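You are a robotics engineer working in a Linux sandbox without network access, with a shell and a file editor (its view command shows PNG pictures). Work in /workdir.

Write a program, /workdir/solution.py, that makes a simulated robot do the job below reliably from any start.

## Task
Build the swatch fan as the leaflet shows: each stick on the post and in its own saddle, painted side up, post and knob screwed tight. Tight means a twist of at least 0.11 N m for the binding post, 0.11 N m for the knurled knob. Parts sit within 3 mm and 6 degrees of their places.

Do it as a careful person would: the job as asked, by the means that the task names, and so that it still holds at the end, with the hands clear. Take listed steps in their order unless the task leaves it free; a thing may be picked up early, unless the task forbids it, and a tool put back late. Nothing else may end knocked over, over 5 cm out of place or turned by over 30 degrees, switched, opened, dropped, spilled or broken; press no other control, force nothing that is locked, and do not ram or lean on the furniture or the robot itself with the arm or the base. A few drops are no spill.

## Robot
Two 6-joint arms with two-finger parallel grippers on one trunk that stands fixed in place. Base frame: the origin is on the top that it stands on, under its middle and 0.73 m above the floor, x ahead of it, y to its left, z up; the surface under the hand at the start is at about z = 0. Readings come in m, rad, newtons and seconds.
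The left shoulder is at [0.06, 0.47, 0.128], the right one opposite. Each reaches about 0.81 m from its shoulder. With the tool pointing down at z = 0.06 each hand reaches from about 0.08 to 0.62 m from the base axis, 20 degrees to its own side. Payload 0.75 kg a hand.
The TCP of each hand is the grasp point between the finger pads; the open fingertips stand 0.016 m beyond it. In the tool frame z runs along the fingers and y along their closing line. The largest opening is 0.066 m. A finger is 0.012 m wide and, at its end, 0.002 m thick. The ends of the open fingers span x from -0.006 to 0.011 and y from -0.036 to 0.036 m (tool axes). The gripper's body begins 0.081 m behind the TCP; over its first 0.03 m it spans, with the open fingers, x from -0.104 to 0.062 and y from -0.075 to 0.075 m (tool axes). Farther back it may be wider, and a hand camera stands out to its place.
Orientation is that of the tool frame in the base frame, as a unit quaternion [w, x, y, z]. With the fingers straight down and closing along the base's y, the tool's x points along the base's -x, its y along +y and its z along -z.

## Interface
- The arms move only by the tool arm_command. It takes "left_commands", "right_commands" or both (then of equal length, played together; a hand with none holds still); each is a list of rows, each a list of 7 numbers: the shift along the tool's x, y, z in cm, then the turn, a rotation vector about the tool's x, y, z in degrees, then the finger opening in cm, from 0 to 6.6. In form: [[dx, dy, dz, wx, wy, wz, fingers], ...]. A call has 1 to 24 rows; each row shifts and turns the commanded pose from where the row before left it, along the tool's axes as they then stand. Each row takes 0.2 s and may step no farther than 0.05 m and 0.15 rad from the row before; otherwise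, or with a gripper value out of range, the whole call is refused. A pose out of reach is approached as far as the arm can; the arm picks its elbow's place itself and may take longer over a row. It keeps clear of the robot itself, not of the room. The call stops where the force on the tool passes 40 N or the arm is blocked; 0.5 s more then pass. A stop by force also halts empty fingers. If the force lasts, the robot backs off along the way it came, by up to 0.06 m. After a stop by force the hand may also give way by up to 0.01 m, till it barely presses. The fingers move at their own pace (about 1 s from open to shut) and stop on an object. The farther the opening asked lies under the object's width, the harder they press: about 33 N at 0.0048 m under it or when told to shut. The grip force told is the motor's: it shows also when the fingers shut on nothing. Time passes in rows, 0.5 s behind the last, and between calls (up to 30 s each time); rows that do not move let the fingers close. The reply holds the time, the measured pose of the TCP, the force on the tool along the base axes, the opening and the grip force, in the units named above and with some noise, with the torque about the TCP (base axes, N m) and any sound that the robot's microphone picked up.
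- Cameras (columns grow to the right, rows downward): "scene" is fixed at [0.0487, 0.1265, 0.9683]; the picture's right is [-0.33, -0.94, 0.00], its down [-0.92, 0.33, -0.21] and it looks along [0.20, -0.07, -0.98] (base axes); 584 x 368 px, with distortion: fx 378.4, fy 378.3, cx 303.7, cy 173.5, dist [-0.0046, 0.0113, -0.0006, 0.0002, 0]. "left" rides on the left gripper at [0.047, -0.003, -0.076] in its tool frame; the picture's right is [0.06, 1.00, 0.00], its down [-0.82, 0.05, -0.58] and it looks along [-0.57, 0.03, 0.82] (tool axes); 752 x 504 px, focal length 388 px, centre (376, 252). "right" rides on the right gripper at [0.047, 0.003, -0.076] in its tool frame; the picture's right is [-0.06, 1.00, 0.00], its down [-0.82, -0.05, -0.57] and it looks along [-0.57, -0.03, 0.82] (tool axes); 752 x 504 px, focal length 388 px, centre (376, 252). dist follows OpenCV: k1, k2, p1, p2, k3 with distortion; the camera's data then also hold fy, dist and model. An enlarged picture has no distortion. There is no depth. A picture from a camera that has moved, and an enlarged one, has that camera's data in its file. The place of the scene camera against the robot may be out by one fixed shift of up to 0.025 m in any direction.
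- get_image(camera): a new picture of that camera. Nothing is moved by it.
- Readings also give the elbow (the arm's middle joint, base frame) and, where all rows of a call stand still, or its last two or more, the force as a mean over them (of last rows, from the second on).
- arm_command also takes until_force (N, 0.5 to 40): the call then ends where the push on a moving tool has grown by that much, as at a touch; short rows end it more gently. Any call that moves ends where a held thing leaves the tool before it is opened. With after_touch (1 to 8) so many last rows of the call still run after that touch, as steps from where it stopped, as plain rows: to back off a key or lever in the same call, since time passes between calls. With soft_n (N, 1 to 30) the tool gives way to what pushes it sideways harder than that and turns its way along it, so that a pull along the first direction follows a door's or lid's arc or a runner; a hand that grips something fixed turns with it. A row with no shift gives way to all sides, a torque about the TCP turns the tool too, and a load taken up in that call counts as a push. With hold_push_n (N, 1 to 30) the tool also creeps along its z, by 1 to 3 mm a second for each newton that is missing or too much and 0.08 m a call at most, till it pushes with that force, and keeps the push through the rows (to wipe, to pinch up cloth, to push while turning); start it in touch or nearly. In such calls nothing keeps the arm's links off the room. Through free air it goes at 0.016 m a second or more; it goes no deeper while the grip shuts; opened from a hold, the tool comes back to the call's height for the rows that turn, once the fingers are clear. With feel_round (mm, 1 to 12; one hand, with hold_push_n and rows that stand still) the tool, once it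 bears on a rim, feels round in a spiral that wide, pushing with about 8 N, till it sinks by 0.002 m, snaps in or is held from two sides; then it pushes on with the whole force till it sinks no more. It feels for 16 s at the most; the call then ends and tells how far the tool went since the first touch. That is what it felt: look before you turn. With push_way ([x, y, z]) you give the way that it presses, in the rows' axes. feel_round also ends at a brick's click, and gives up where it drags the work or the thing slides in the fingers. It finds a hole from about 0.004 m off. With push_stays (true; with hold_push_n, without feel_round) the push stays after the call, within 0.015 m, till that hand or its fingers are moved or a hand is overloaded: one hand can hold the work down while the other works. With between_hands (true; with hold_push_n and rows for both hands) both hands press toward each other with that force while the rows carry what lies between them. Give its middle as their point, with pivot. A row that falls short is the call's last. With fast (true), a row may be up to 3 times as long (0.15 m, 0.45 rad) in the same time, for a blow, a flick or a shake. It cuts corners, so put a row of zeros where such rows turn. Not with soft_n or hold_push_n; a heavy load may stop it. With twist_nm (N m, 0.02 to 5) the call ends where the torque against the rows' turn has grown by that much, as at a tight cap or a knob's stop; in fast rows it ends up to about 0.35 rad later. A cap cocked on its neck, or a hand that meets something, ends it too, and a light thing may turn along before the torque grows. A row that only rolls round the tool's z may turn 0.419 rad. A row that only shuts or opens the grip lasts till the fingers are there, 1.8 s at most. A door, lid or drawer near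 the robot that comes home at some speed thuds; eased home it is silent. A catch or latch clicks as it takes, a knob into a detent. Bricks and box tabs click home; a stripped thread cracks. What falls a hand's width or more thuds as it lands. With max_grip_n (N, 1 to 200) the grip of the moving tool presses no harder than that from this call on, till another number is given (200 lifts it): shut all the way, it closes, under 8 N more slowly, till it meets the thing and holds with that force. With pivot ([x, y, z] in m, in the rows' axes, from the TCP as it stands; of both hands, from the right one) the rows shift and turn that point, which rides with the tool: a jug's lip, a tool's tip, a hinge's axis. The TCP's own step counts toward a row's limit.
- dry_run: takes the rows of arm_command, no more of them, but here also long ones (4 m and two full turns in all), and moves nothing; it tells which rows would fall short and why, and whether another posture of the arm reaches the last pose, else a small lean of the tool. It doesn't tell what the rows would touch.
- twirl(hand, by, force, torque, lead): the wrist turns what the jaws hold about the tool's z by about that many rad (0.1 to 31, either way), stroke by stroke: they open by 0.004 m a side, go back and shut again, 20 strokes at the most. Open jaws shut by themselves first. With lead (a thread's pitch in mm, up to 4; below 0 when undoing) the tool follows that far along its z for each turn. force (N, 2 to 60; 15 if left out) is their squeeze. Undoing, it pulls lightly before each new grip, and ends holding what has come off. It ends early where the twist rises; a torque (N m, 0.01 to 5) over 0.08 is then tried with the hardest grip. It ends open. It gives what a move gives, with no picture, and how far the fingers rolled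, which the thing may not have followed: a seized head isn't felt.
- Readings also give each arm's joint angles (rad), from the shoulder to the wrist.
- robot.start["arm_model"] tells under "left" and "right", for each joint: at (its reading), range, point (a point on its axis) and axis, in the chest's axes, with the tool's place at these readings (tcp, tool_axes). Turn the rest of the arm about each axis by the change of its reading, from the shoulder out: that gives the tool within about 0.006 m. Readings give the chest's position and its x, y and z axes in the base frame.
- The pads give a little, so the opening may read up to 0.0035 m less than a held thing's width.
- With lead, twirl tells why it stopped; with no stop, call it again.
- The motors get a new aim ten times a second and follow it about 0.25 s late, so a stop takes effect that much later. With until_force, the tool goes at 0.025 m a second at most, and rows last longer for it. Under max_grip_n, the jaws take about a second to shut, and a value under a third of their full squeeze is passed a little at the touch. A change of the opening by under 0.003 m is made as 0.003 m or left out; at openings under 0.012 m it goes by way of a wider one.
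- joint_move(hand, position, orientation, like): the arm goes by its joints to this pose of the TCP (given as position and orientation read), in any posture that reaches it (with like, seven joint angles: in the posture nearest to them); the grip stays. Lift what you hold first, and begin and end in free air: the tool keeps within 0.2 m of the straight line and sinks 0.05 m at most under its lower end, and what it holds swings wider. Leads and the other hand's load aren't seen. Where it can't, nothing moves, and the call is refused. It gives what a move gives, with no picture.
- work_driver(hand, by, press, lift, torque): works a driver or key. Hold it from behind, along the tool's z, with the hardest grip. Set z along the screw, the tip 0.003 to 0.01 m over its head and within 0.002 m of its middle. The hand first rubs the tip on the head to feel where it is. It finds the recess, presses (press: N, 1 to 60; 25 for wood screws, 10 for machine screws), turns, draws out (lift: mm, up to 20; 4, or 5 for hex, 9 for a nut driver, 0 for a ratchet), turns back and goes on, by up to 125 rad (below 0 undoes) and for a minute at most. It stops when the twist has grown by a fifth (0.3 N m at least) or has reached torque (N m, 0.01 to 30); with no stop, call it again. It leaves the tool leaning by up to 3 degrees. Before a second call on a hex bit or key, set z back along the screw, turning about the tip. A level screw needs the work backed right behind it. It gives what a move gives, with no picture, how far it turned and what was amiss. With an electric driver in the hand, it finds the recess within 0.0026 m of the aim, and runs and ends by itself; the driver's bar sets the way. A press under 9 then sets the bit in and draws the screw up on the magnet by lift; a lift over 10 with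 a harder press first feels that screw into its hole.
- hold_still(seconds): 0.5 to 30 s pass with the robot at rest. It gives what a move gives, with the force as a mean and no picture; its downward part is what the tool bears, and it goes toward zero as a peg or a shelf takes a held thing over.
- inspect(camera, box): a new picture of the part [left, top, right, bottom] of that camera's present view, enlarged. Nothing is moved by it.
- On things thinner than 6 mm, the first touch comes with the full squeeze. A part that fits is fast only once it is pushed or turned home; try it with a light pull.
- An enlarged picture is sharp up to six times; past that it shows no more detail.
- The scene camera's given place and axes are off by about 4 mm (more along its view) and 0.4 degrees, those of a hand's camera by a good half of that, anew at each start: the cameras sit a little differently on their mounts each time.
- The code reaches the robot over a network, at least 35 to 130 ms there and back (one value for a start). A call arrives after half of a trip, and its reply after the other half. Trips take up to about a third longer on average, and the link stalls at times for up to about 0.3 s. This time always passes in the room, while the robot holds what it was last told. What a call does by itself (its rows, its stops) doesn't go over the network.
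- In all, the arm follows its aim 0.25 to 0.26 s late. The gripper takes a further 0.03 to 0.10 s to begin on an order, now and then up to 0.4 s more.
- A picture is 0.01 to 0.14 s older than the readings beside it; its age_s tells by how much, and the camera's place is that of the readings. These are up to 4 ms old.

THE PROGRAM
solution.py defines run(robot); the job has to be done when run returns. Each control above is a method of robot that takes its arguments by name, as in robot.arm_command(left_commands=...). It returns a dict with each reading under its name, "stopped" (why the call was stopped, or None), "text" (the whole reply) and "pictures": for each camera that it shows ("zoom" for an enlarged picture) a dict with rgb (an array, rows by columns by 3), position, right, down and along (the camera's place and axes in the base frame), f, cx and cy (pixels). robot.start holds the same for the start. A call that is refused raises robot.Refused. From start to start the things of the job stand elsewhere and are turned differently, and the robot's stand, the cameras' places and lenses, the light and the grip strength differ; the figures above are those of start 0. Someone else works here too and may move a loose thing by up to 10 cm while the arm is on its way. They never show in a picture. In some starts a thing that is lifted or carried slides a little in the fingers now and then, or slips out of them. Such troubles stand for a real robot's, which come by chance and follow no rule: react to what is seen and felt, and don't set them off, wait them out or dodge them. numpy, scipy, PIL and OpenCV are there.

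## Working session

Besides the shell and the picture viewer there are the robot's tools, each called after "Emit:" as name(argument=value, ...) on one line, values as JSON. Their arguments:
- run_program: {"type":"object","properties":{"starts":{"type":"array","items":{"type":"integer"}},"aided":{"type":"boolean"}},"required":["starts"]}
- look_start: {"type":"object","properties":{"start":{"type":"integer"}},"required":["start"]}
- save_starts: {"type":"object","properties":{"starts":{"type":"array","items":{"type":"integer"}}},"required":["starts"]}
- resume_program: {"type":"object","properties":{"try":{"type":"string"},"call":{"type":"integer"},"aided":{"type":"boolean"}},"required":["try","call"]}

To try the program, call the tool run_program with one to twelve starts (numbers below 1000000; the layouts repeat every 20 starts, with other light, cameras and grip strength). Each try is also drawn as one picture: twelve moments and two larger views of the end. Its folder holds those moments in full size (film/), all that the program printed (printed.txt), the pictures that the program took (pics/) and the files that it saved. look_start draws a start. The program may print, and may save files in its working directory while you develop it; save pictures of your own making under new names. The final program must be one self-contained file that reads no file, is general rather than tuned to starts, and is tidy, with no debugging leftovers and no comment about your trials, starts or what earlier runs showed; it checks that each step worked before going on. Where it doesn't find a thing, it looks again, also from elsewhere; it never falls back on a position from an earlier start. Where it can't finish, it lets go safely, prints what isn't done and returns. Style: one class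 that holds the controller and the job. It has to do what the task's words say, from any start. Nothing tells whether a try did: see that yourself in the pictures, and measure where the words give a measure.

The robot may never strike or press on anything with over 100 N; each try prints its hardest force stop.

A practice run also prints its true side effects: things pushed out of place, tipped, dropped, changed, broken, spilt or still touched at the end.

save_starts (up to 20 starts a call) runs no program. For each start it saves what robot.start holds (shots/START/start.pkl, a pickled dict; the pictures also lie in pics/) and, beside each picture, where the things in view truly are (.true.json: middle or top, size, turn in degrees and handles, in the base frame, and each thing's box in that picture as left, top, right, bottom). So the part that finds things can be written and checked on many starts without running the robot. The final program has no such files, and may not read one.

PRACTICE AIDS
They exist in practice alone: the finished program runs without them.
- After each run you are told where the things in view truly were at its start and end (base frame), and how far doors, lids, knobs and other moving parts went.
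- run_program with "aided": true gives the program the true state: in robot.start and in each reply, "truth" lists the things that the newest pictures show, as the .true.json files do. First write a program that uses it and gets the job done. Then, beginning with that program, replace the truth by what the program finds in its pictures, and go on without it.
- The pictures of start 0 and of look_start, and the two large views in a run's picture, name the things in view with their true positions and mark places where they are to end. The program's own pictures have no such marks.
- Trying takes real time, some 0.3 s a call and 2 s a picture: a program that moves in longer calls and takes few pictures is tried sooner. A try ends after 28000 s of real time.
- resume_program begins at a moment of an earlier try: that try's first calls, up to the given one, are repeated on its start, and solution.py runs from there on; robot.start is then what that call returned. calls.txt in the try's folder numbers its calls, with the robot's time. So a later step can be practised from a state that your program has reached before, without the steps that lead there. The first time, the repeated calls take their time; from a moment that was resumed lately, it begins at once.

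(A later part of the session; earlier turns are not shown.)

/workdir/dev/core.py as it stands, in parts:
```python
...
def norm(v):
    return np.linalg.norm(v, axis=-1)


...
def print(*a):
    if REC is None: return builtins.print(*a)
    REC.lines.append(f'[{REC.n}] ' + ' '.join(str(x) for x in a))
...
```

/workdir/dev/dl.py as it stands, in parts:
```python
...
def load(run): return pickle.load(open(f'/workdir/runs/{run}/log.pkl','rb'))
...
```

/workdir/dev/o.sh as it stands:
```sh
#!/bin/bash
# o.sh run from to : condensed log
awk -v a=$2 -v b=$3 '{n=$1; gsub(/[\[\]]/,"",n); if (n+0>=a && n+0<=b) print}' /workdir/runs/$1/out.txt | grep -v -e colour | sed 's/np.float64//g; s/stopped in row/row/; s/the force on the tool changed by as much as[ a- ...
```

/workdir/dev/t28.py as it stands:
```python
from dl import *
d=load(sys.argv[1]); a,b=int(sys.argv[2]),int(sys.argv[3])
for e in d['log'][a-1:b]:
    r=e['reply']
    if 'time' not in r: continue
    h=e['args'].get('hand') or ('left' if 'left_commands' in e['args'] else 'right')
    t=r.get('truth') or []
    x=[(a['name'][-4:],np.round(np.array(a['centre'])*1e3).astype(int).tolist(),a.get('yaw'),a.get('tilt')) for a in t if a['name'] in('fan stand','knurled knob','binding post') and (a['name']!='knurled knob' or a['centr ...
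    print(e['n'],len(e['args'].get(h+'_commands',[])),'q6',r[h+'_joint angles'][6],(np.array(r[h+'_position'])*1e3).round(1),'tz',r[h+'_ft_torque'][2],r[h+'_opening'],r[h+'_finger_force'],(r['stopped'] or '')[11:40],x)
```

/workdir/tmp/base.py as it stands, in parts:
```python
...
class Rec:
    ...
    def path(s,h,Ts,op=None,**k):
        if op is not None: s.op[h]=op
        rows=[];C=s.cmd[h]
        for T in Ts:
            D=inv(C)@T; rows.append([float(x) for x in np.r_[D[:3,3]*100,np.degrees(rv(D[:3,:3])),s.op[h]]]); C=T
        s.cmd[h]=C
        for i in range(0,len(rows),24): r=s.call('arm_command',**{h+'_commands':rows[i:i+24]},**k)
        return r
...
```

View /workdir/runs/032_start10/film.png

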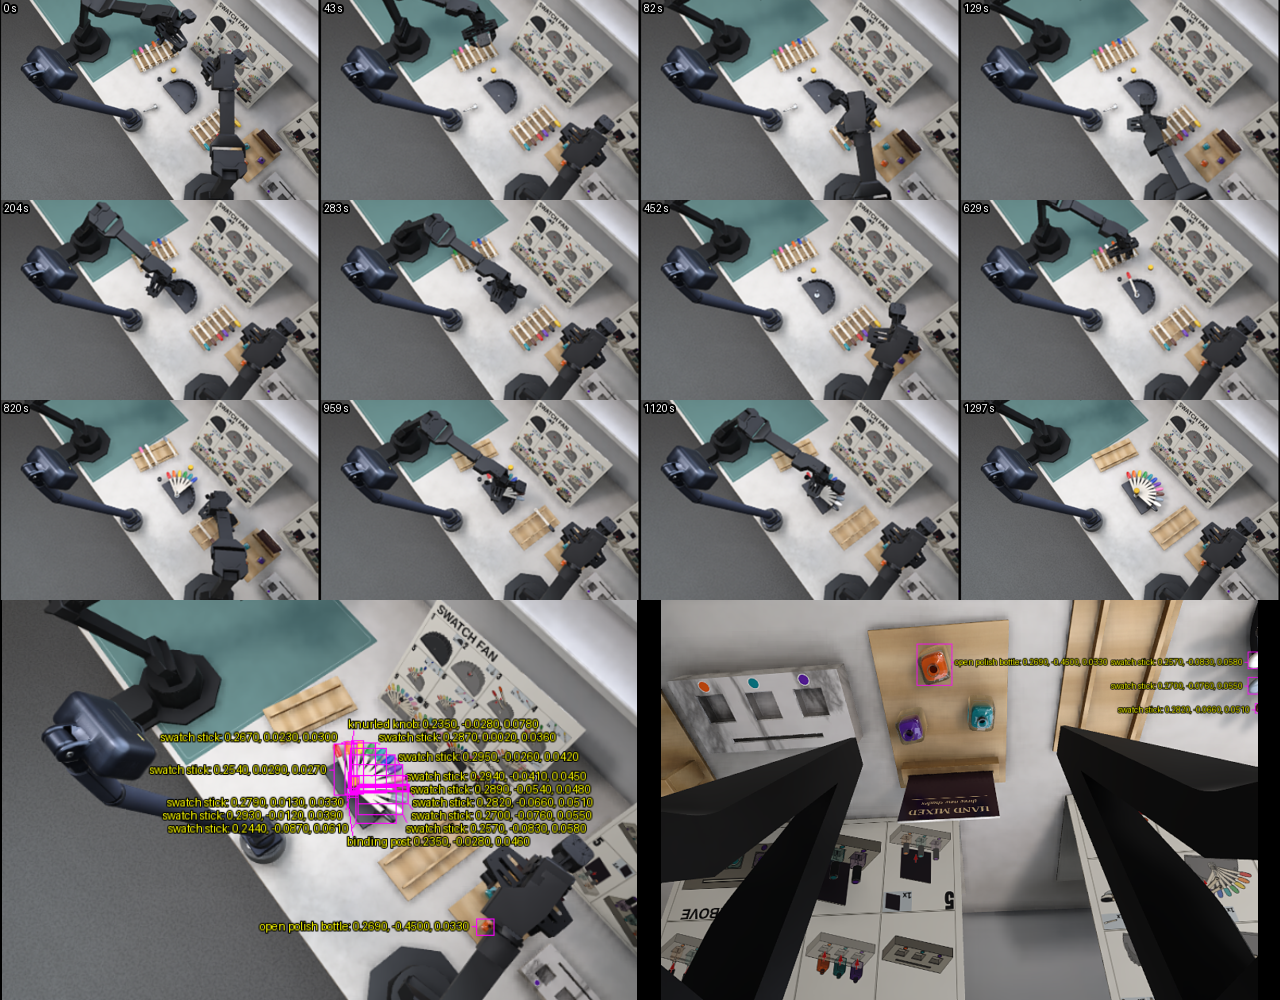

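```bash
cd /workdir/dev; ./o.sh 032_start10 185 235 170; echo ......; ./o.sh 032_start10 272 330 330
```

```text
[185] regrip 0.6 [ 0.98 -1.01 -1.61 0.31 -0.07 0. ] [ 0.29 -0.61 15.89]
[191] regrip 0.56 [-0.69 -0.1 0.2 0.05 -0.03 -0.07] [ 0.38 -0.69 15.63]
[192] roll 5.18 from 2.59
[197] regrip 0.55 [ 1.43 -0.9 -1.84 0.06 0.38 -0. ] [ 0.47 -0.94 15.28]
[201] regrip 0.57 [-0.02 -0.14 0.89 -0.05 0.15 -0.07] [ 0.48 -0.74 15.09]
[202] roll 5.19 from 2.59
[205] stop: row 9 (left hand): the held thing left the tool; the commanded p [3.0, -7.6, 0.4] [0.06, 0.12, -0.11]
[205] Setback: row 9 (left hand): the held thing left the tool; the commanded pose is now the measured one
......
[272] tight [0.24 0.24 0.22]
[276] fan 0.68 1119 [ 0.54 0.9 0.34 0.08 -0.03 0.19]
[276] place post 0.64 [-0.38 0.09 0.57 -0.12 0.17 0.21]
[276] plan knob ('left', (23.3), 'lean', 0, 'place', array([237., -29., 71.]), -83, 'from', -120)
[276] plan knob ('left', (39.1), 'lean', 0, 'place', array([165., 40., 0.]), -40, 'from', -100)
[281] locate knob 0.0 145 [ 0. 0. -0. -0. 0. 0.] [4.97 4.93 4. ] z 0.0
[281] Setback: the knob is not where it was
[320] stock {'brown': [234.0, -190.0, 15.0, -91, 0.69], 'white': [262.0, 164.0, 15.0, 82, 0.68], 'purple': [304.0, -190.0, 15.0, -92, 0.68], 'red': [269.0, -190.0, 15.0, -90, 0.67], 'green': [194.0, 175.0, 16.0, 80, 0.67], 'orange': [297.0, 158.0, 15.0, 80, 0.67], 'pink': [227.0, 169.0, 15.0, 81, 0.67], 'teal': [199.0, -189.0, 1
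[320] plan knob ('left', (38.7), 'lean', 0, 'place', array([237., -29., 71.]), -63, 'from', -140)
[320] plan collar ('left', (36.2), 'lean', 15, 'place', array([237., -29., 60.]), -63, 'from', -60)
[320] plan red ('right', (32.3), 'lean', 0, 'place', array([237., -29., 45.]), 74, 'from', -90)
[325] locate red 0.73 245 [-0.69 0.76 0.71 -0. -0. 0.11] [0.42 0.17 0.87] z 15.7
[327] locate red 0.74 296 [ 0.1 -0.06 0.3 0. -0. -0.1 ] [0.4 0.16 0.75] z 16.0
```

```bash
cd /workdir/dev; cat tr.py; cat sf.py; ./o.sh 032_start4 88 140 400
```

```text
# tr.py run a b name [near x y r]: changes of the truth
from dl import *
d=load(sys.argv[1]); a,b=int(sys.argv[2]),int(sys.argv[3]); seen=set()
for e in [dict(n=0,reply=d['start'])]+d['log'][:b]:
    for t in e['reply'].get('truth',[]) or []:
        if sys.argv[4] in t['name']:
            k=(t['name'],*np.round(np.array(t['centre'])*1e3).astype(int).tolist(),t['yaw'],t['tilt'])
            if k not in seen and e['n']>=a: builtins.print(e['n'],k[1:],end='; ')
            seen.add(k)
print()
# sf.py run cols scale ns|- [box]: pictures with their fits drawn
from dl import *
d=load(sys.argv[1]); ns=sys.argv[4].split(',') if len(sys.argv)>4 and sys.argv[4]!='-' else None
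box=eval(sys.argv[5]) if len(sys.argv)>5 else (0,0,752,504); ims=[]
for v in views(d):
    if ns is None or str(v.n) in ns or v.e['tag'] in ns:
        items=[((STAND+[s for n in k for s in placed(*FAN[n])]) if isinstance(k,list) else LYING_POST if k=='lying' else FAN[k][0],T) for k,T in v.e.get('fits',[])]
        sc=max(1,int(float(sys.argv[3]))); im=draw(v,items,sc,0.8)[box[1]*sc:box[3]*sc,box[0]*sc:box[2]*sc].copy(); cv2.putText(im,f"{v.n} {v.e['tag']}",(4,22),0,.7,(255,0,0),2); ims.append(im)
mont(ims,int(sys.argv[2]),min(1,float(sys.argv[3])))
[90] stop: row 7 (left hand): force[2.4, -0.1, -0.8] [0.01, -0.12, 0.0]
[92] stop: row 6 (left hand): force[0.7, 1.2, -1.7] [-0.07, -0.06, -0.08]
[92] table at 1.3 seen 0.2
[95] gripped post 0.0051 [-0.06 0.74 -0.08 -0.22 -0.14 -0.2 ]
[102] stop: row 15 (left hand): force[-0.7, -0.7, 0.3] [0.0, -0.15, 0.11]
[104] stop: row 7 (left hand): force[-1.8, 1.1, 0.0] [-0.19, -0.11, -0.04]
[104] set down [ 2.84 -1.47 -1.97 -0.56 0.09 0.6 ]
[109] plan post ('left', (38.7), 'lean', 0, 'place', array([200., 12., 12.]), -60, 'from', -140)
[113] locate post 0.52 232 [ 0.89 2.62 0.32 -0.01 -0. 0.14] [0.49 0.15 1.23] z 0.3
[115] locate post 0.4 289 [ 0. -0.16 0.32 -0.01 -0. 0.05] [0.51 0.16 0.8 ] z 0.6
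[115] Setback: the post is not where it was
```

```bash
cd /workdir/dev; python sf.py 032_start4 2 1 113,115,821,823; python tr.py 032_start4 1 140 post; python tr.py 032_start10 1 330 knob;  python tr.py 032_start10 150 280 post; python t28.py 032_start10 198 212
```

```text
95 (442, 292, 9, 159.0, 100); 96 (441, 293, 32, 160.0, 100); 97 (439, 293, 116, 161.0, 100); 98 (288, 107, 103, 85.0, 6); 99 (289, 106, 52, 85.0, 6); 100 (289, 107, 51, 85.0, 6); 101 (290, 105, 35, 85.0, 6); 102 (290, 105, 35, 86.0, 6); 103 (291, 105, 35, 86.0, 6); 105 (292, 108, 34, 86.0, 0); 
280 (387, 50, 7, 100.0, 0); 
152 (171, 81, 34, 148.0, 0); 153 (171, 81, 58, 148.0, 0); 154 (172, 81, 139, 148.0, 0); 155 (246, -35, 141, -171.0, 0); 156 (246, -35, 109, -170.0, 0); 157 (245, -34, 108, -170.0, 0); 159 (245, -35, 64, -170.0, 0); 160 (245, -35, 63, -170.0, 0); 161 (245, -35, 53, -170.0, 1); 162 (245, -35, 54, -170.0, 0); 163 (245, -36, 58, -170.0, 0); 164 (245, -36, 56, -170.0, 0); 166 (245, -35, 49, 178.0, 0); 168 (245, -35, 49, 168.0, 0); 175 (245, -35, 48, -36.0, 0); 176 (245, -35, 48, -130.0, 0); 181 (245, -35, 48, 27.0, 0); 182 (245, -34, 47, -67.0, 0); 193 (245, -34, 47, 90.0, 0); 194 (245, -34, 47, -3.0, 0); 195 (245, -34, 47, -4.0, 0); 203 (245, -34, 46, -180.0, 0); 204 (238, -30, 46, -178.0, 0); 257 (238, -30, 46, -177.0, 0); 270 (238, -30, 46, -180.0, 0); 271 (238, -30, 46, 178.0, 0); 
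198 1 q6 2.599 [243.7 -36.5  32.6] tz -0.09 0.0391 0.2  [('post', [245, -34, 47], -4.0, 0), ('tand', [275, -34, 32], -91.0, 0)]
199 1 q6 2.599 [244.3 -37.9  36.2] tz 0.08 0.0391 0.0  [('post', [245, -34, 47], -4.0, 0), ('tand', [275, -34, 32], -91.0, 0)]
200 1 q6 2.595 [243.2 -37.2  33.4] tz 0.09 0.0391 0.0  [('post', [245, -34, 47], -4.0, 0), ('tand', [275, -34, 32], -91.0, 0)]
202 1 q6 2.595 [243.1 -37.2  33.2] tz 0.11 0.0242 33.0  [('post', [245, -34, 47], -4.0, 0), ('tand', [275, -34, 32], -91.0, 0)]
203 24 q6 -0.955 [243.2 -36.3  32.9] tz 0.34 0.0242 33.5  [('post', [245, -34, 46], -180.0, 0), ('tand', [275, -34, 32], -91.0, 0)]
204 11 q6 -2.194 [252.6 -36.1  34.7] tz -0.11 0.0 25.7 row 9 (left hand): the held t [('post', [238, -30, 46], -178.0, 0), ('tand', [268, -32, 32], -94.0, 0)]
205 0 q6 -2.194 [252.7 -36.1  34.7] tz 0.02 0.0 25.6  [('post', [238, -30, 46], -178.0, 0), ('tand', [268, -32, 32], -94.0, 0)]
206 0 q6 -2.194 [252.7 -36.1  34.8] tz -0.02 0.0 24.9  [('post', [238, -30, 46], -178.0, 0), ('tand', [268, -32, 32], -94.0, 0)]
207 0 q6 0.328 [ 247.5 -424.6  296.7] tz -0.02 0.066 0.0  [('post', [238, -30, 46], -178.0, 0), ('tand', [268, -32, 32], -94.0, 0)]
208 1 q6 -2.194 [252.6 -35.9  34.9] tz 0.02 0.0139 0.2  [('post', [238, -30, 46], -178.0, 0), ('tand', [268, -32, 32], -94.0, 0)]
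209 4 q6 -2.192 [252.5 -35.3 127.1] tz 0.02 0.0139 0.1  [('post', [238, -30, 46], -178.0, 0), ('tand', [268, -32, 32], -94.0, 0)]
210 1 q6 -2.192 [252.8 -35.3 128.6] tz 0.06 0.0657 0.1  [('post', [238, -30, 46], -178.0, 0), ('tand', [268, -32, 32], -94.0, 0)]
211 1 q6 0.328 [ 247.5 -424.6  296.7] tz -0.03 0.066 0.0  [('post', [238, -30, 46], -178.0, 0), ('tand', [268, -32, 32], -94.0, 0)]
212 1 q6 0.328 [ 247.5 -424.6  296.7] tz -0.02 0.066 0.1  [('post', [238, -30, 46], -178.0, 0), ('tand', [268, -32, 32], -94.0, 0)]
```

View /workdir/tmp/m.png

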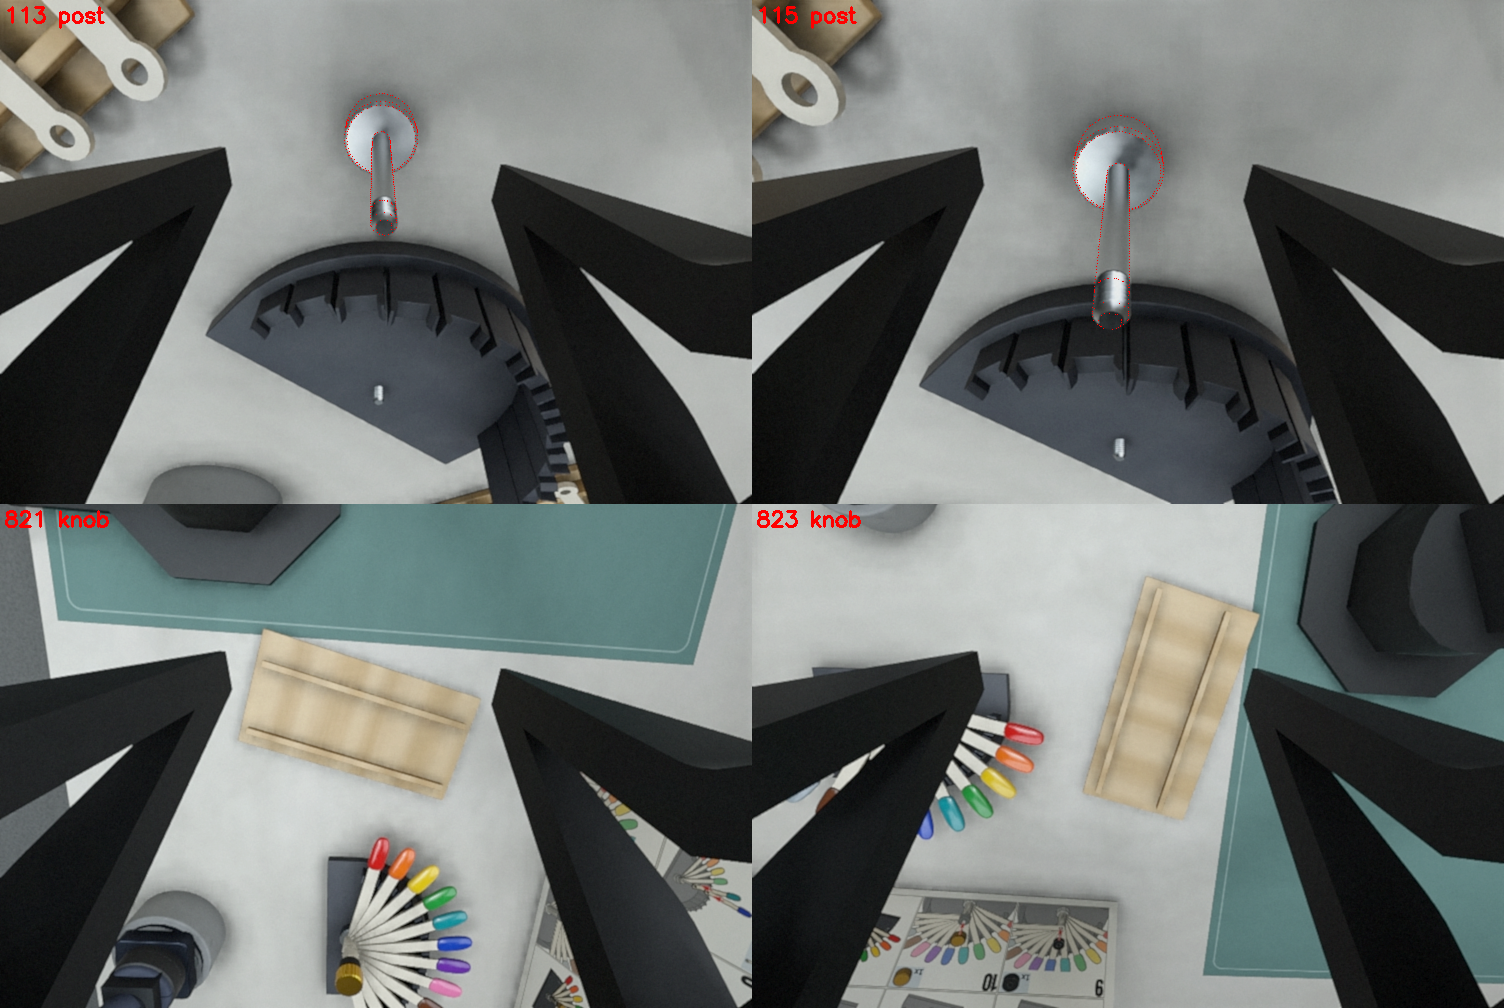

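```bash
cd /workdir/dev; cat dl.py | head -40; cat > t39.py <<'E'
# t39.py runprefix: when the stand moves
from dl import *
import glob, os
for p in sorted(glob.glob('/workdir/runs/'+sys.argv[1]+'*')):
    d=load(os.path.basename(p)); last=None; out=[]
    for e in d['log']:
        for t in e['reply'].get('truth',[]) or []:
            if 'fan stand' in t['name']:
                a=np.radians(t['yaw']+90); c=np.array(t['centre'][:2])*1e3-30*np.array([np.cos(a),np.sin(a)])
                if last is None: first=(c,t['yaw']); last=first
                if norm(c-last[0])>1.6 or abs(t['yaw']-last[1])>1.1:
                    k=e['args']; rows=k.get('left_commands') or k.get('right_commands') or []
                    out.append(f"{e['n']}{e['tag']}({'tw' if 'twist_nm' in k else 'uf' if 'until_force' in k else len(rows)}) {(c-last[0]).round().astype(int).tolist()} {t['yaw']-last[1]:.0f}"); last=(c,t['yaw'])
    builtins.print(os.path.basename(p), (last[0]-first[0]).round(), last[1]-first[1], '|', '; '.join(out))
E
python t39.py 032
```

```text
from core import *
import pickle,sys,time
np.set_printoptions(precision=2,suppress=True,linewidth=200)
U=np.repeat([MM,DEG],3)
def load(run): return pickle.load(open(f'/workdir/runs/{run}/log.pkl','rb'))
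def views(d,tag=None,final=True,name=None):
    out=[]; arms={a.name:a for a in d['state']['arms']}; truth=None
    for e in d['log']:
        for c,p in e['reply']['pictures'].items():
            if (tag is None or e['tag']==tag or (callable(tag) and tag(e['tag']))) and e['args'].get('camera') in arms and name in(None,e['name']):
                p=dict(p,rgb=cv2.imdecode(p['png'],1)); h=e['args']['camera']; st=e['state'][h]
                v=SwatchFan.view_of(arms[h],p,st['q'],st['opening']); v.e=e; v.arm=arms[h]; v.hand=true_pose(arms[h],st['q']); v.n=e['n']; out.append(v)
    return out
def mont(ims,cols,sc=1,out='/workdir/tmp/m.png'):
    ims=[cv2.resize(i,None,fx=sc,fy=sc,interpolation=cv2.INTER_AREA if sc<1 else cv2.INTER_CUBIC) if sc!=1 else i for i in ims]
    h=max(i.shape[0] for i in ims); w=max(i.shape[1] for i in ims); rows=(len(ims)+cols-1)//cols
    M=np.zeros((rows*h,cols*w,3),np.uint8)
    for k,i in enumerate(ims):
        if i.ndim==2: i=np.dstack([i]*3)
        M[k//cols*h:k//cols*h+i.shape[0],k%cols*w:k%cols*w+i.shape[1]]=i
    cv2.imwrite(out,M[...,::-1])
def draw(v,items,sc=1,gamma=1,crop=None,text=None):
    im=cv2.resize((255*(v.rgb/255.)**gamma).astype(np.uint8),None,fx=sc,fy=sc,interpolation=cv2.INTER_CUBIC); allp=[]
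    for (shape,T),col in zip(items,[(255,0,0),(0,200,0),(0,80,255),(255,0,255)]*9):
        pp=norm(T[:3,3]-v.camera[:3,3])/v.focal
        P=apply(T,visible_edges(shape,apply(inverse(T),v.camera[:3,3]),pp*3/sc)[0]); uv=project(v,P); uv=uv[in_sight(v,uv)]; uv=((uv+.5)*sc).astype(int); im[uv[:,1],uv[:,0]]=col; allp.append(uv)
    if crop:
        uv=allp[0] if len(allp[0]) else np.array([[376,252]]); c=(uv.min(0)+uv.max(0))//2; w,h=crop; x=int(np.clip(c[0]-w//2,0,max(0,im.shape[1]-w))); y=int(np.clip(c[1]-h//2,0,max(0,im.shape[0]-h))); im=im[y:y+h,x:x+w].copy()
    if text: cv2.putText(im,str(text),(4,14),0,.5,(255,0,0),1)
    return im
def truth(d):
    out={}
    for t in d['start'].get('truth',[]): out.setdefault(t['name'],[]).append(t)
    return out
CAL={s:(f'010_start{s}' if s in(0,8) else f'014_start{s}' if s<7 else f'017_start{s}') for s in range(20)}
def all_truth(d):
    T={}
    for e in [dict(reply=d['start'])]+d['log']:
        for t in e['reply'].get('truth',[]) or []: T.setdefault(t['name'],{}).setdefault(tuple(np.round(t['centre'],3)),t)
    return {k:list(v.values()) for k,v in T.items()}
032_start10 [-10.   7.] -5.0 | 204post(tw) [-7, 5] -4; 860knob(tw) [-1, 2] -1; 865knob(tw) [-1, -2] 1; 866knob(tw) [-1, 2] -1
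032_start15 [-2.  5.] -3.0 | 194post(tw) [0, 3] -2; 831knob(tw) [-2, 2] -1
032_start16 [-3.  8.] -6.0 | 219post(1) [0, 3] -2; 797knob(tw) [-1, 2] -1; 803knob(tw) [-1, 2] -2; 820knob(tw) [-1, 2] -1
032_start18 [-1.  2.] -1.0 | 165post(tw) [-1, 2] -1
032_start19 [-2.  4.] -3.0 | 834knob(tw) [-1, 2] -2; 840knob(tw) [-1, 2] -1
032_start3 [-2.  4.] -4.0 | 175post(tw) [-1, 2] -1; 774knob(tw) [-1, 2] -1; 799knob(tw) [0, 1] -2
032_start4 [-1. -2.] 1.0 | 747knob(tw) [-1, -2] 1
032_start5 [-3. -5.] 3.0 | 829knob(tw) [-1, -2] 1; 853knob(tw) [-1, -2] 1; 855knob(1) [-1, -2] 1
```

```bash
cd /workdir/dev; ./o.sh 032_start5 358 425 150 | grep -v stock; python tr.py 032_start5 355 420 stick; echo; ./o.sh 032_start16 694 750 150 | grep -v stock; python tr.py 032_start16 696 745 stick; python tr.py 032_start16 696 745 collar; echo; ./o.sh 032_start18 385 470 150 | grep -v stock; python tr.py 032_start18 388 460 stick
```

```text
[360] stop: row 8 (right hand): force[1.0, 2.7, 1.2] [0.06, -0.06, 0.0]
[362] stop: row 7 (right hand): force[-1.2, -3.9, 0.2] [0.1, -0.08, 0.0]
[362] table at 0.6 seen -0.2
[364] gripped green 0.0136 [-1.07 -0.33 -1.93 0.22 -0.21 -0.03]
[366] stop: row 2 (right hand): the held thing left the tool; the commanded [1.8, 8.5, 0.2] [-0.08, 0.02, 0.04]
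[366] Setback: row 2 (right hand): the held thing left the tool; the commanded pose is now the measured one
[406] plan green ('right', (38.1), 'lean', 0, 'place', array([197., -38., 45.]), 36, 'from', 125)
[410] locate green 0.74 247 [ 0.14 0.06 0.09 0. -0.01 0.23] [0.4 0.17 0.84] z -0.1
[412] locate green 0.74 286 [-0.04 -0.18 -0.17 0. -0.01 0.02] [0.4 0.16 0.75] z -0.3
[416] stop: row 9 (right hand): force[-0.1, 2.6, -0.8] [0.05, 0.09, 0.0]
[418] stop: row 8 (right hand): force[-1.7, -10.3, -1.4] [0.05, -0.05, -0.01]
[418] table at 0.8 seen -0.3
[420] gripped green 0.0147 [-0.18 -0.46 -0.47 0.02 0.11 -0.13]
364 (84, 133, 3, 122.0, 0); 365 (84, 135, 3, 124.0, 0); 420 (84, 135, 3, 125.0, 0); 

[695] stop: row 6 (left hand): force[-3.0, 2.9, -0.7] [-0.04, 0.02, -0.02]
[695] table at 1.8 seen 0.6
[697] gripped knob 0.0252 [ 0.47 -0.09 -1.58 0.04 -0.05 -0.12]
[700] stop: row 1 (left hand): the held thing left the tool; the commanded p [1.9, -1.6, -0.2] [0.09, 0.06, 0.04]
[700] Setback: row 1 (left hand): the held thing left the tool; the commanded pose is now the measured one
[739] plan knob ('left', (39.0), 'lean', 0, 'place', array([247., 66., 71.]), -83, 'from', -100)
[745] locate knob 0.68 137 [-2.24 -1.04 0.52 -0. 0. -0.12] [0.36 0.15 1.12] z 0.3
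[747] locate knob 0.62 168 [ 0.2 0.57 -0.18 -0. 0. 0.07] [0.4 0.16 0.91] z 0.1



[386] locate yellow 0.73 305 [ 0.28 -0.04 0.53 0. -0.01 0.05] [0.51 0.16 0.76] z 0.2
[390] stop: row 7 (right hand): force[0.6, -0.7, -1.3] [0.08, -0.04, -0.03]
[392] stop: row 6 (right hand): force[-2.1, -4.1, 0.0] [0.11, -0.01, -0.05]
[392] table at 0.8 seen 0.2
[394] gripped yellow 0.0145 [-0.63 0.77 -0.55 -0.2 -0.14 -0.52]
[400] Setback: the yellow has shifted in the fingers
[409] stop: row 15 (right hand): the held thing left the tool; the commanded [-0.7, 0.5, 1.6] [0.07, -0.07, -0.02]
[411] stop: row 5 (right hand): force[-1.0, -1.4, -1.6] [0.07, -0.06, -0.02]
[447] plan yellow ('right', (36.0), 'lean', 12, 'place', array([247., 67., 45.]), 48, 'from', 60)
[451] locate yellow 0.74 243 [ -1.43 0.79 -13.86 0.69 -6.1 -0.6 ] [0.76 0.28 2.5 ] z 0.4
[453] locate yellow 0.74 396 [ 0.22 0.13 -0.6 0. 0.01 0.09] [0.53 0.16 0.79] z -0.2
[457] stop: row 4 (right hand): force[-1.0, -0.5, 0.3] [0.05, -0.11, -0.01]
[459] stop: row 5 (right hand): force[-0.2, -0.9, 0.1] [0.05, -0.1, 0.02]
[459] table at 1.4 seen -0.2
[463] gripped yellow 0.0147 [ 0.4 0.36 -0.62 -0.05 0.17 -0.22]
[469] fan 0.6 994 [ 0.4 0.19 -0.13 0.02 -0.03 -0.17]
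[469] sight yellow 0.43 slid [-3.04 -0.09 -3.08 0.05 1.15 -0.33] rel [-3.71 -0.42 6.84 -0.05 1.59 -0.37]
394 (184, -65, 3, 67.0, 0); 395 (184, -67, 15, 66.0, 11); 396 (184, -71, 88, 63.0, 18); 397 (293, 95, 90, 31.0, 18); 398 (294, 95, 75, 31.0, 17); 403 (294, 94, 75, 31.0, 18); 404 (294, 95, 90, 31.0, 18); 405 (187, -68, 90, 63.0, 18); 406 (190, -67, 17, 61.0, 3); 407 (191, -68, 17, 61.0, 3); 408 (194, -67, 9, 59.0, 6); 409 (195, -67, 9, 59.0, 6); 411 (195, -68, 9, 59.0, 6); 
```

```bash
cd /workdir/dev; python tr.py 032_start16 690 760 knob; python sf.py 032_start18 2 1 386,400,451,453; python - <<'E'
from dl import *
for run,a,b in (('032_start18',392,412),('032_start5',360,367),('032_start16',694,702)):
    d=load(run)
    for e in d['log'][a:b]:
        r=e['reply']; k=e['args']; h='left' if 'left_commands' in k or k.get('hand')=='left' else 'right'
        if h+'_opening' in r: builtins.print(e['n'],e['name'],len(k.get(h+'_commands',[])),r[h+'_opening'],r[h+'_finger_force'],r[h+'_position'],(r['stopped'] or '')[:60])
E
```

```text
698 (403, 171, 8, 126.0, 2); 699 (403, 170, 7, 126.0, 0); 756 (402, 171, 32, 126.0, 0); 757 (403, 170, 112, 126.0, 0); 758 (244, 67, 111, 143.0, 0); 759 (245, 67, 97, 143.0, 0); 760 (245, 67, 96, 143.0, 0); 
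393 arm_command 2 0.03 0.1 [0.1658, -0.119, 0.0161] 
394 arm_command 1 0.0145 23.2 [0.1645, -0.119, 0.0159] 
395 arm_command 4 0.0143 22.4 [0.1641, -0.1204, 0.0396] 
396 arm_command 4 0.014 22.9 [0.1666, -0.1217, 0.1201] 
397 arm_command 8 0.014 22.7 [0.2493, 0.0665, 0.1227] 
398 arm_command 1 0.014 23.2 [0.2498, 0.0669, 0.1078] 
399 joint_move 0 0.014 23.0 [0.25, 0.0671, 0.1073] 
401 joint_move 0 0.066 0.0 [0.2501, 0.4224, 0.3019] 
402 joint_move 0 0.014 22.4 [0.25, 0.0671, 0.1075] 
403 arm_command 2 0.014 23.1 [0.2499, 0.0667, 0.1076] 
404 arm_command 1 0.014 23.0 [0.2501, 0.0671, 0.1223] 
405 arm_command 8 0.014 22.5 [0.1693, -0.1189, 0.1218] 
406 arm_command 4 0.014 23.6 [0.1657, -0.1188, 0.0331] 
407 joint_move 0 0.014 23.3 [0.1658, -0.1194, 0.0321] 
408 arm_command 18 0.0 18.1 [0.1647, -0.1175, 0.0182] stopped in row 15 (right hand): the held thing left the tool
409 joint_move 0 0.0 18.3 [0.1652, -0.1172, 0.0185] 
410 arm_command 5 0.0 18.1 [0.1651, -0.1164, 0.0184] stopped in row 5 (right hand): the force on the tool changed
411 joint_move 0 0.0 18.3 [0.165, -0.1169, 0.0184] 
412 arm_command 1 0.066 0.1 [0.2501, 0.4224, 0.3019] 
361 arm_command 10 0.0297 0.1 [0.116, 0.0699, 0.0234] stopped in row 7 (right hand): the force on the tool changed
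362 joint_move 0 0.0297 0.0 [0.1159, 0.0692, 0.0236] 
363 arm_command 2 0.0297 0.2 [0.116, 0.07, 0.0244] 
364 arm_command 1 0.0136 30.4 [0.1166, 0.0711, 0.0256] 
365 arm_command 4 0.0 23.5 [0.1167, 0.0717, 0.0322] stopped in row 2 (right hand): the held thing left the tool;
366 joint_move 0 0.0 23.4 [0.1164, 0.0706, 0.0323] 
367 joint_move 0 0.0658 0.0 [0.2517, 0.4215, 0.3016] 
695 joint_move 0 0.0389 0.1 [0.4039, 0.176, 0.0156] 
696 arm_command 2 0.0389 0.1 [0.4045, 0.1759, 0.0187] 
697 arm_command 1 0.0252 19.9 [0.4044, 0.1758, 0.0192] 
698 arm_command 4 0.0259 0.0 [0.4044, 0.1756, 0.0429] 
699 arm_command 3 0.0 15.8 [0.404, 0.1752, 0.0541] stopped in row 1 (left hand): the held thing left the tool; 
700 joint_move 0 0.0 15.2 [0.4039, 0.1752, 0.0541] 
701 joint_move 0 0.0 15.9 [0.4041, 0.175, 0.0541] 
702 joint_move 0 0.0659 0.0 [0.2549, -0.4118, 0.3017] 
```

View /workdir/tmp/m.png

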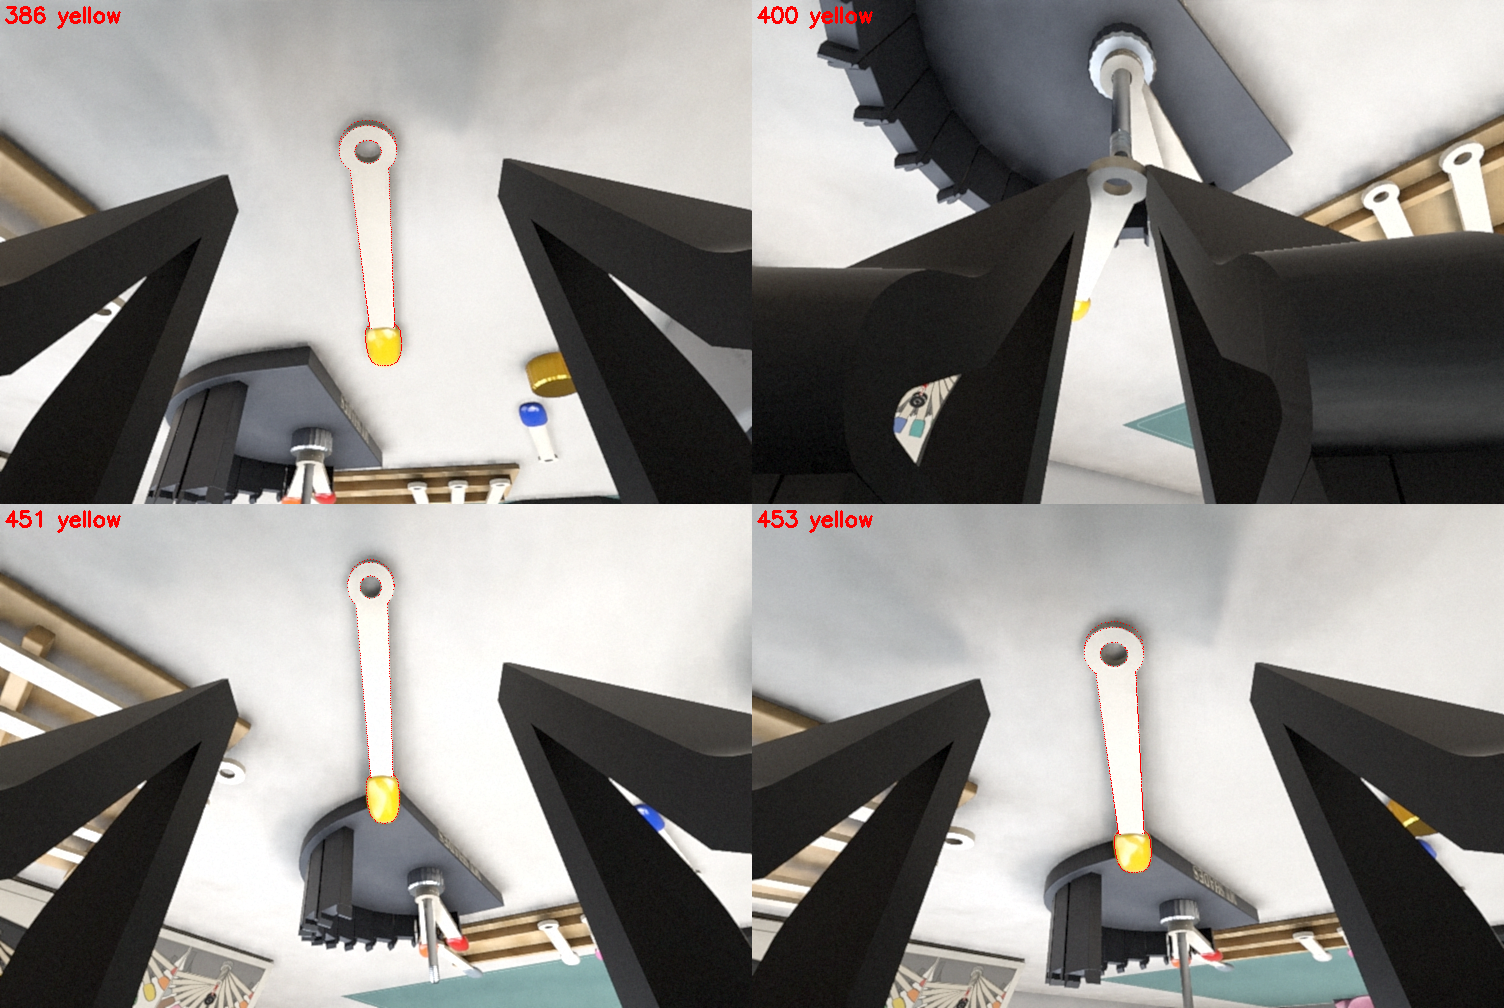

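```bash
cd /workdir/dev; cat > t40.py <<'E'
# t40.py prefixes: grips at the table
import glob,sys,re
for pre in sys.argv[1:]:
  for p in sorted(glob.glob('/workdir/runs/'+pre+'*/out.txt')):
    L=open(p).read().split('\n'); lean=None
    for i,l in enumerate(L):
        m=re.search(r"plan (\w+) \('(\w+)'.*'lean', (-?\d+)",l)
        if m: lean=m.group(3)
        if 'table at' in l:
            g=L[i+1] if 'gripped' in L[i+1] else ''
            if g and g.split()[2] not in ('post','knob','collar'):
                nxt=next((x for x in L[i+2:] if 'sight' in x or 'Setback' in x or 'set down' in x),'')
                print(p.split('/')[3][4:], 'lean',lean, l.split('table at')[1], '|', ' '.join(g.split()[:7]), '|', ' '.join(nxt.split()[1:12]))
E
python t40.py 030 032; grep -c "set down" ../runs/032*/out.txt
```

```text
start1 lean 0  2.6 seen -1.1 | [695] gripped pink 0.0147 [ 0.22 -0.3 | sight pink 0.53 slid [-0.96 -0.11 -1.32 0.02 -0.38 0.35] rel
start1 lean 0  2.2 seen -1.6 | [762] gripped grey 0.0147 [-0.08 0.09 0.3 | sight grey 0.49 slid [-0.94 -0.13 -1.42 0.09 0.18 -0.18] rel
start10 lean 12  1.2 seen -2.9 | [650] gripped pink 0.0146 [ 0.76 -0.13 | sight pink 0.66 slid [-1.13 -0.02 -2.01 0.14 -0.61 0.28] rel
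start14 lean 12  1.1 seen -2.4 | [756] gripped black 0.0149 [-0.45 -0.48 -0.53 | sight black 0.69 slid [-0.86 -0.01 -1.57 0.1 -0.31 0.02] rel
start18 lean 12  1.2 seen -2.1 | [313] gripped yellow 0.0147 [-0.43 -0.09 -0.26 | sight yellow 0.55 slid [-1.42 -0.06 -1.85 0.03 -0.15 0.42] rel
start18 lean 0  1.4 seen -1.6 | [596] gripped blue 0.0147 [ 0.17 0.4 | sight blue 0.5 slid [-0.29 -0.01 -1.09 -0.17 -0.37 -0.1 ]
start18 lean 12  0.8 seen 0.2 | [394] gripped yellow 0.0145 [-0.63 0.77 -0.55 | Setback: the yellow has shifted in the fingers
start18 lean 12  1.4 seen -0.2 | [463] gripped yellow 0.0147 [ 0.4 0.36 | sight yellow 0.43 slid [-3.04 -0.09 -3.08 0.05 1.15 -0.33] rel
start18 lean 0  2.4 seen 1.4 | [575] gripped blue 0.0147 [-0.67 -0.01 -0.59 | sight blue 0.53 slid [-0.29 -0.04 -0.61 -0.01 0.16 -0.07] rel
start19 lean 0  1.4 seen 0.2 | [424] gripped green 0.0149 [ 0. 0.72 | sight green 0.52 slid [-0.15 0.01 -0.59 -0. 0.23 -0.05] rel
start5 lean 0  0.6 seen -0.2 | [364] gripped green 0.0136 [-1.07 -0.33 -1.93 | Setback: stopped in row 2 (right hand): the held thing left
start5 lean 0  0.8 seen -0.3 | [420] gripped green 0.0147 [-0.18 -0.46 -0.47 | sight green 0.64 slid [-0.19 -0. -0.72 -0.01 0.28 0.29] rel
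../runs/032_start10/out.txt:2
../runs/032_start15/out.txt:3
../runs/032_start16/out.txt:2
../runs/032_start18/out.txt:4
../runs/032_start19/out.txt:4
../runs/032_start3/out.txt:3
../runs/032_start4/out.txt:1
../runs/032_start5/out.txt:3
```

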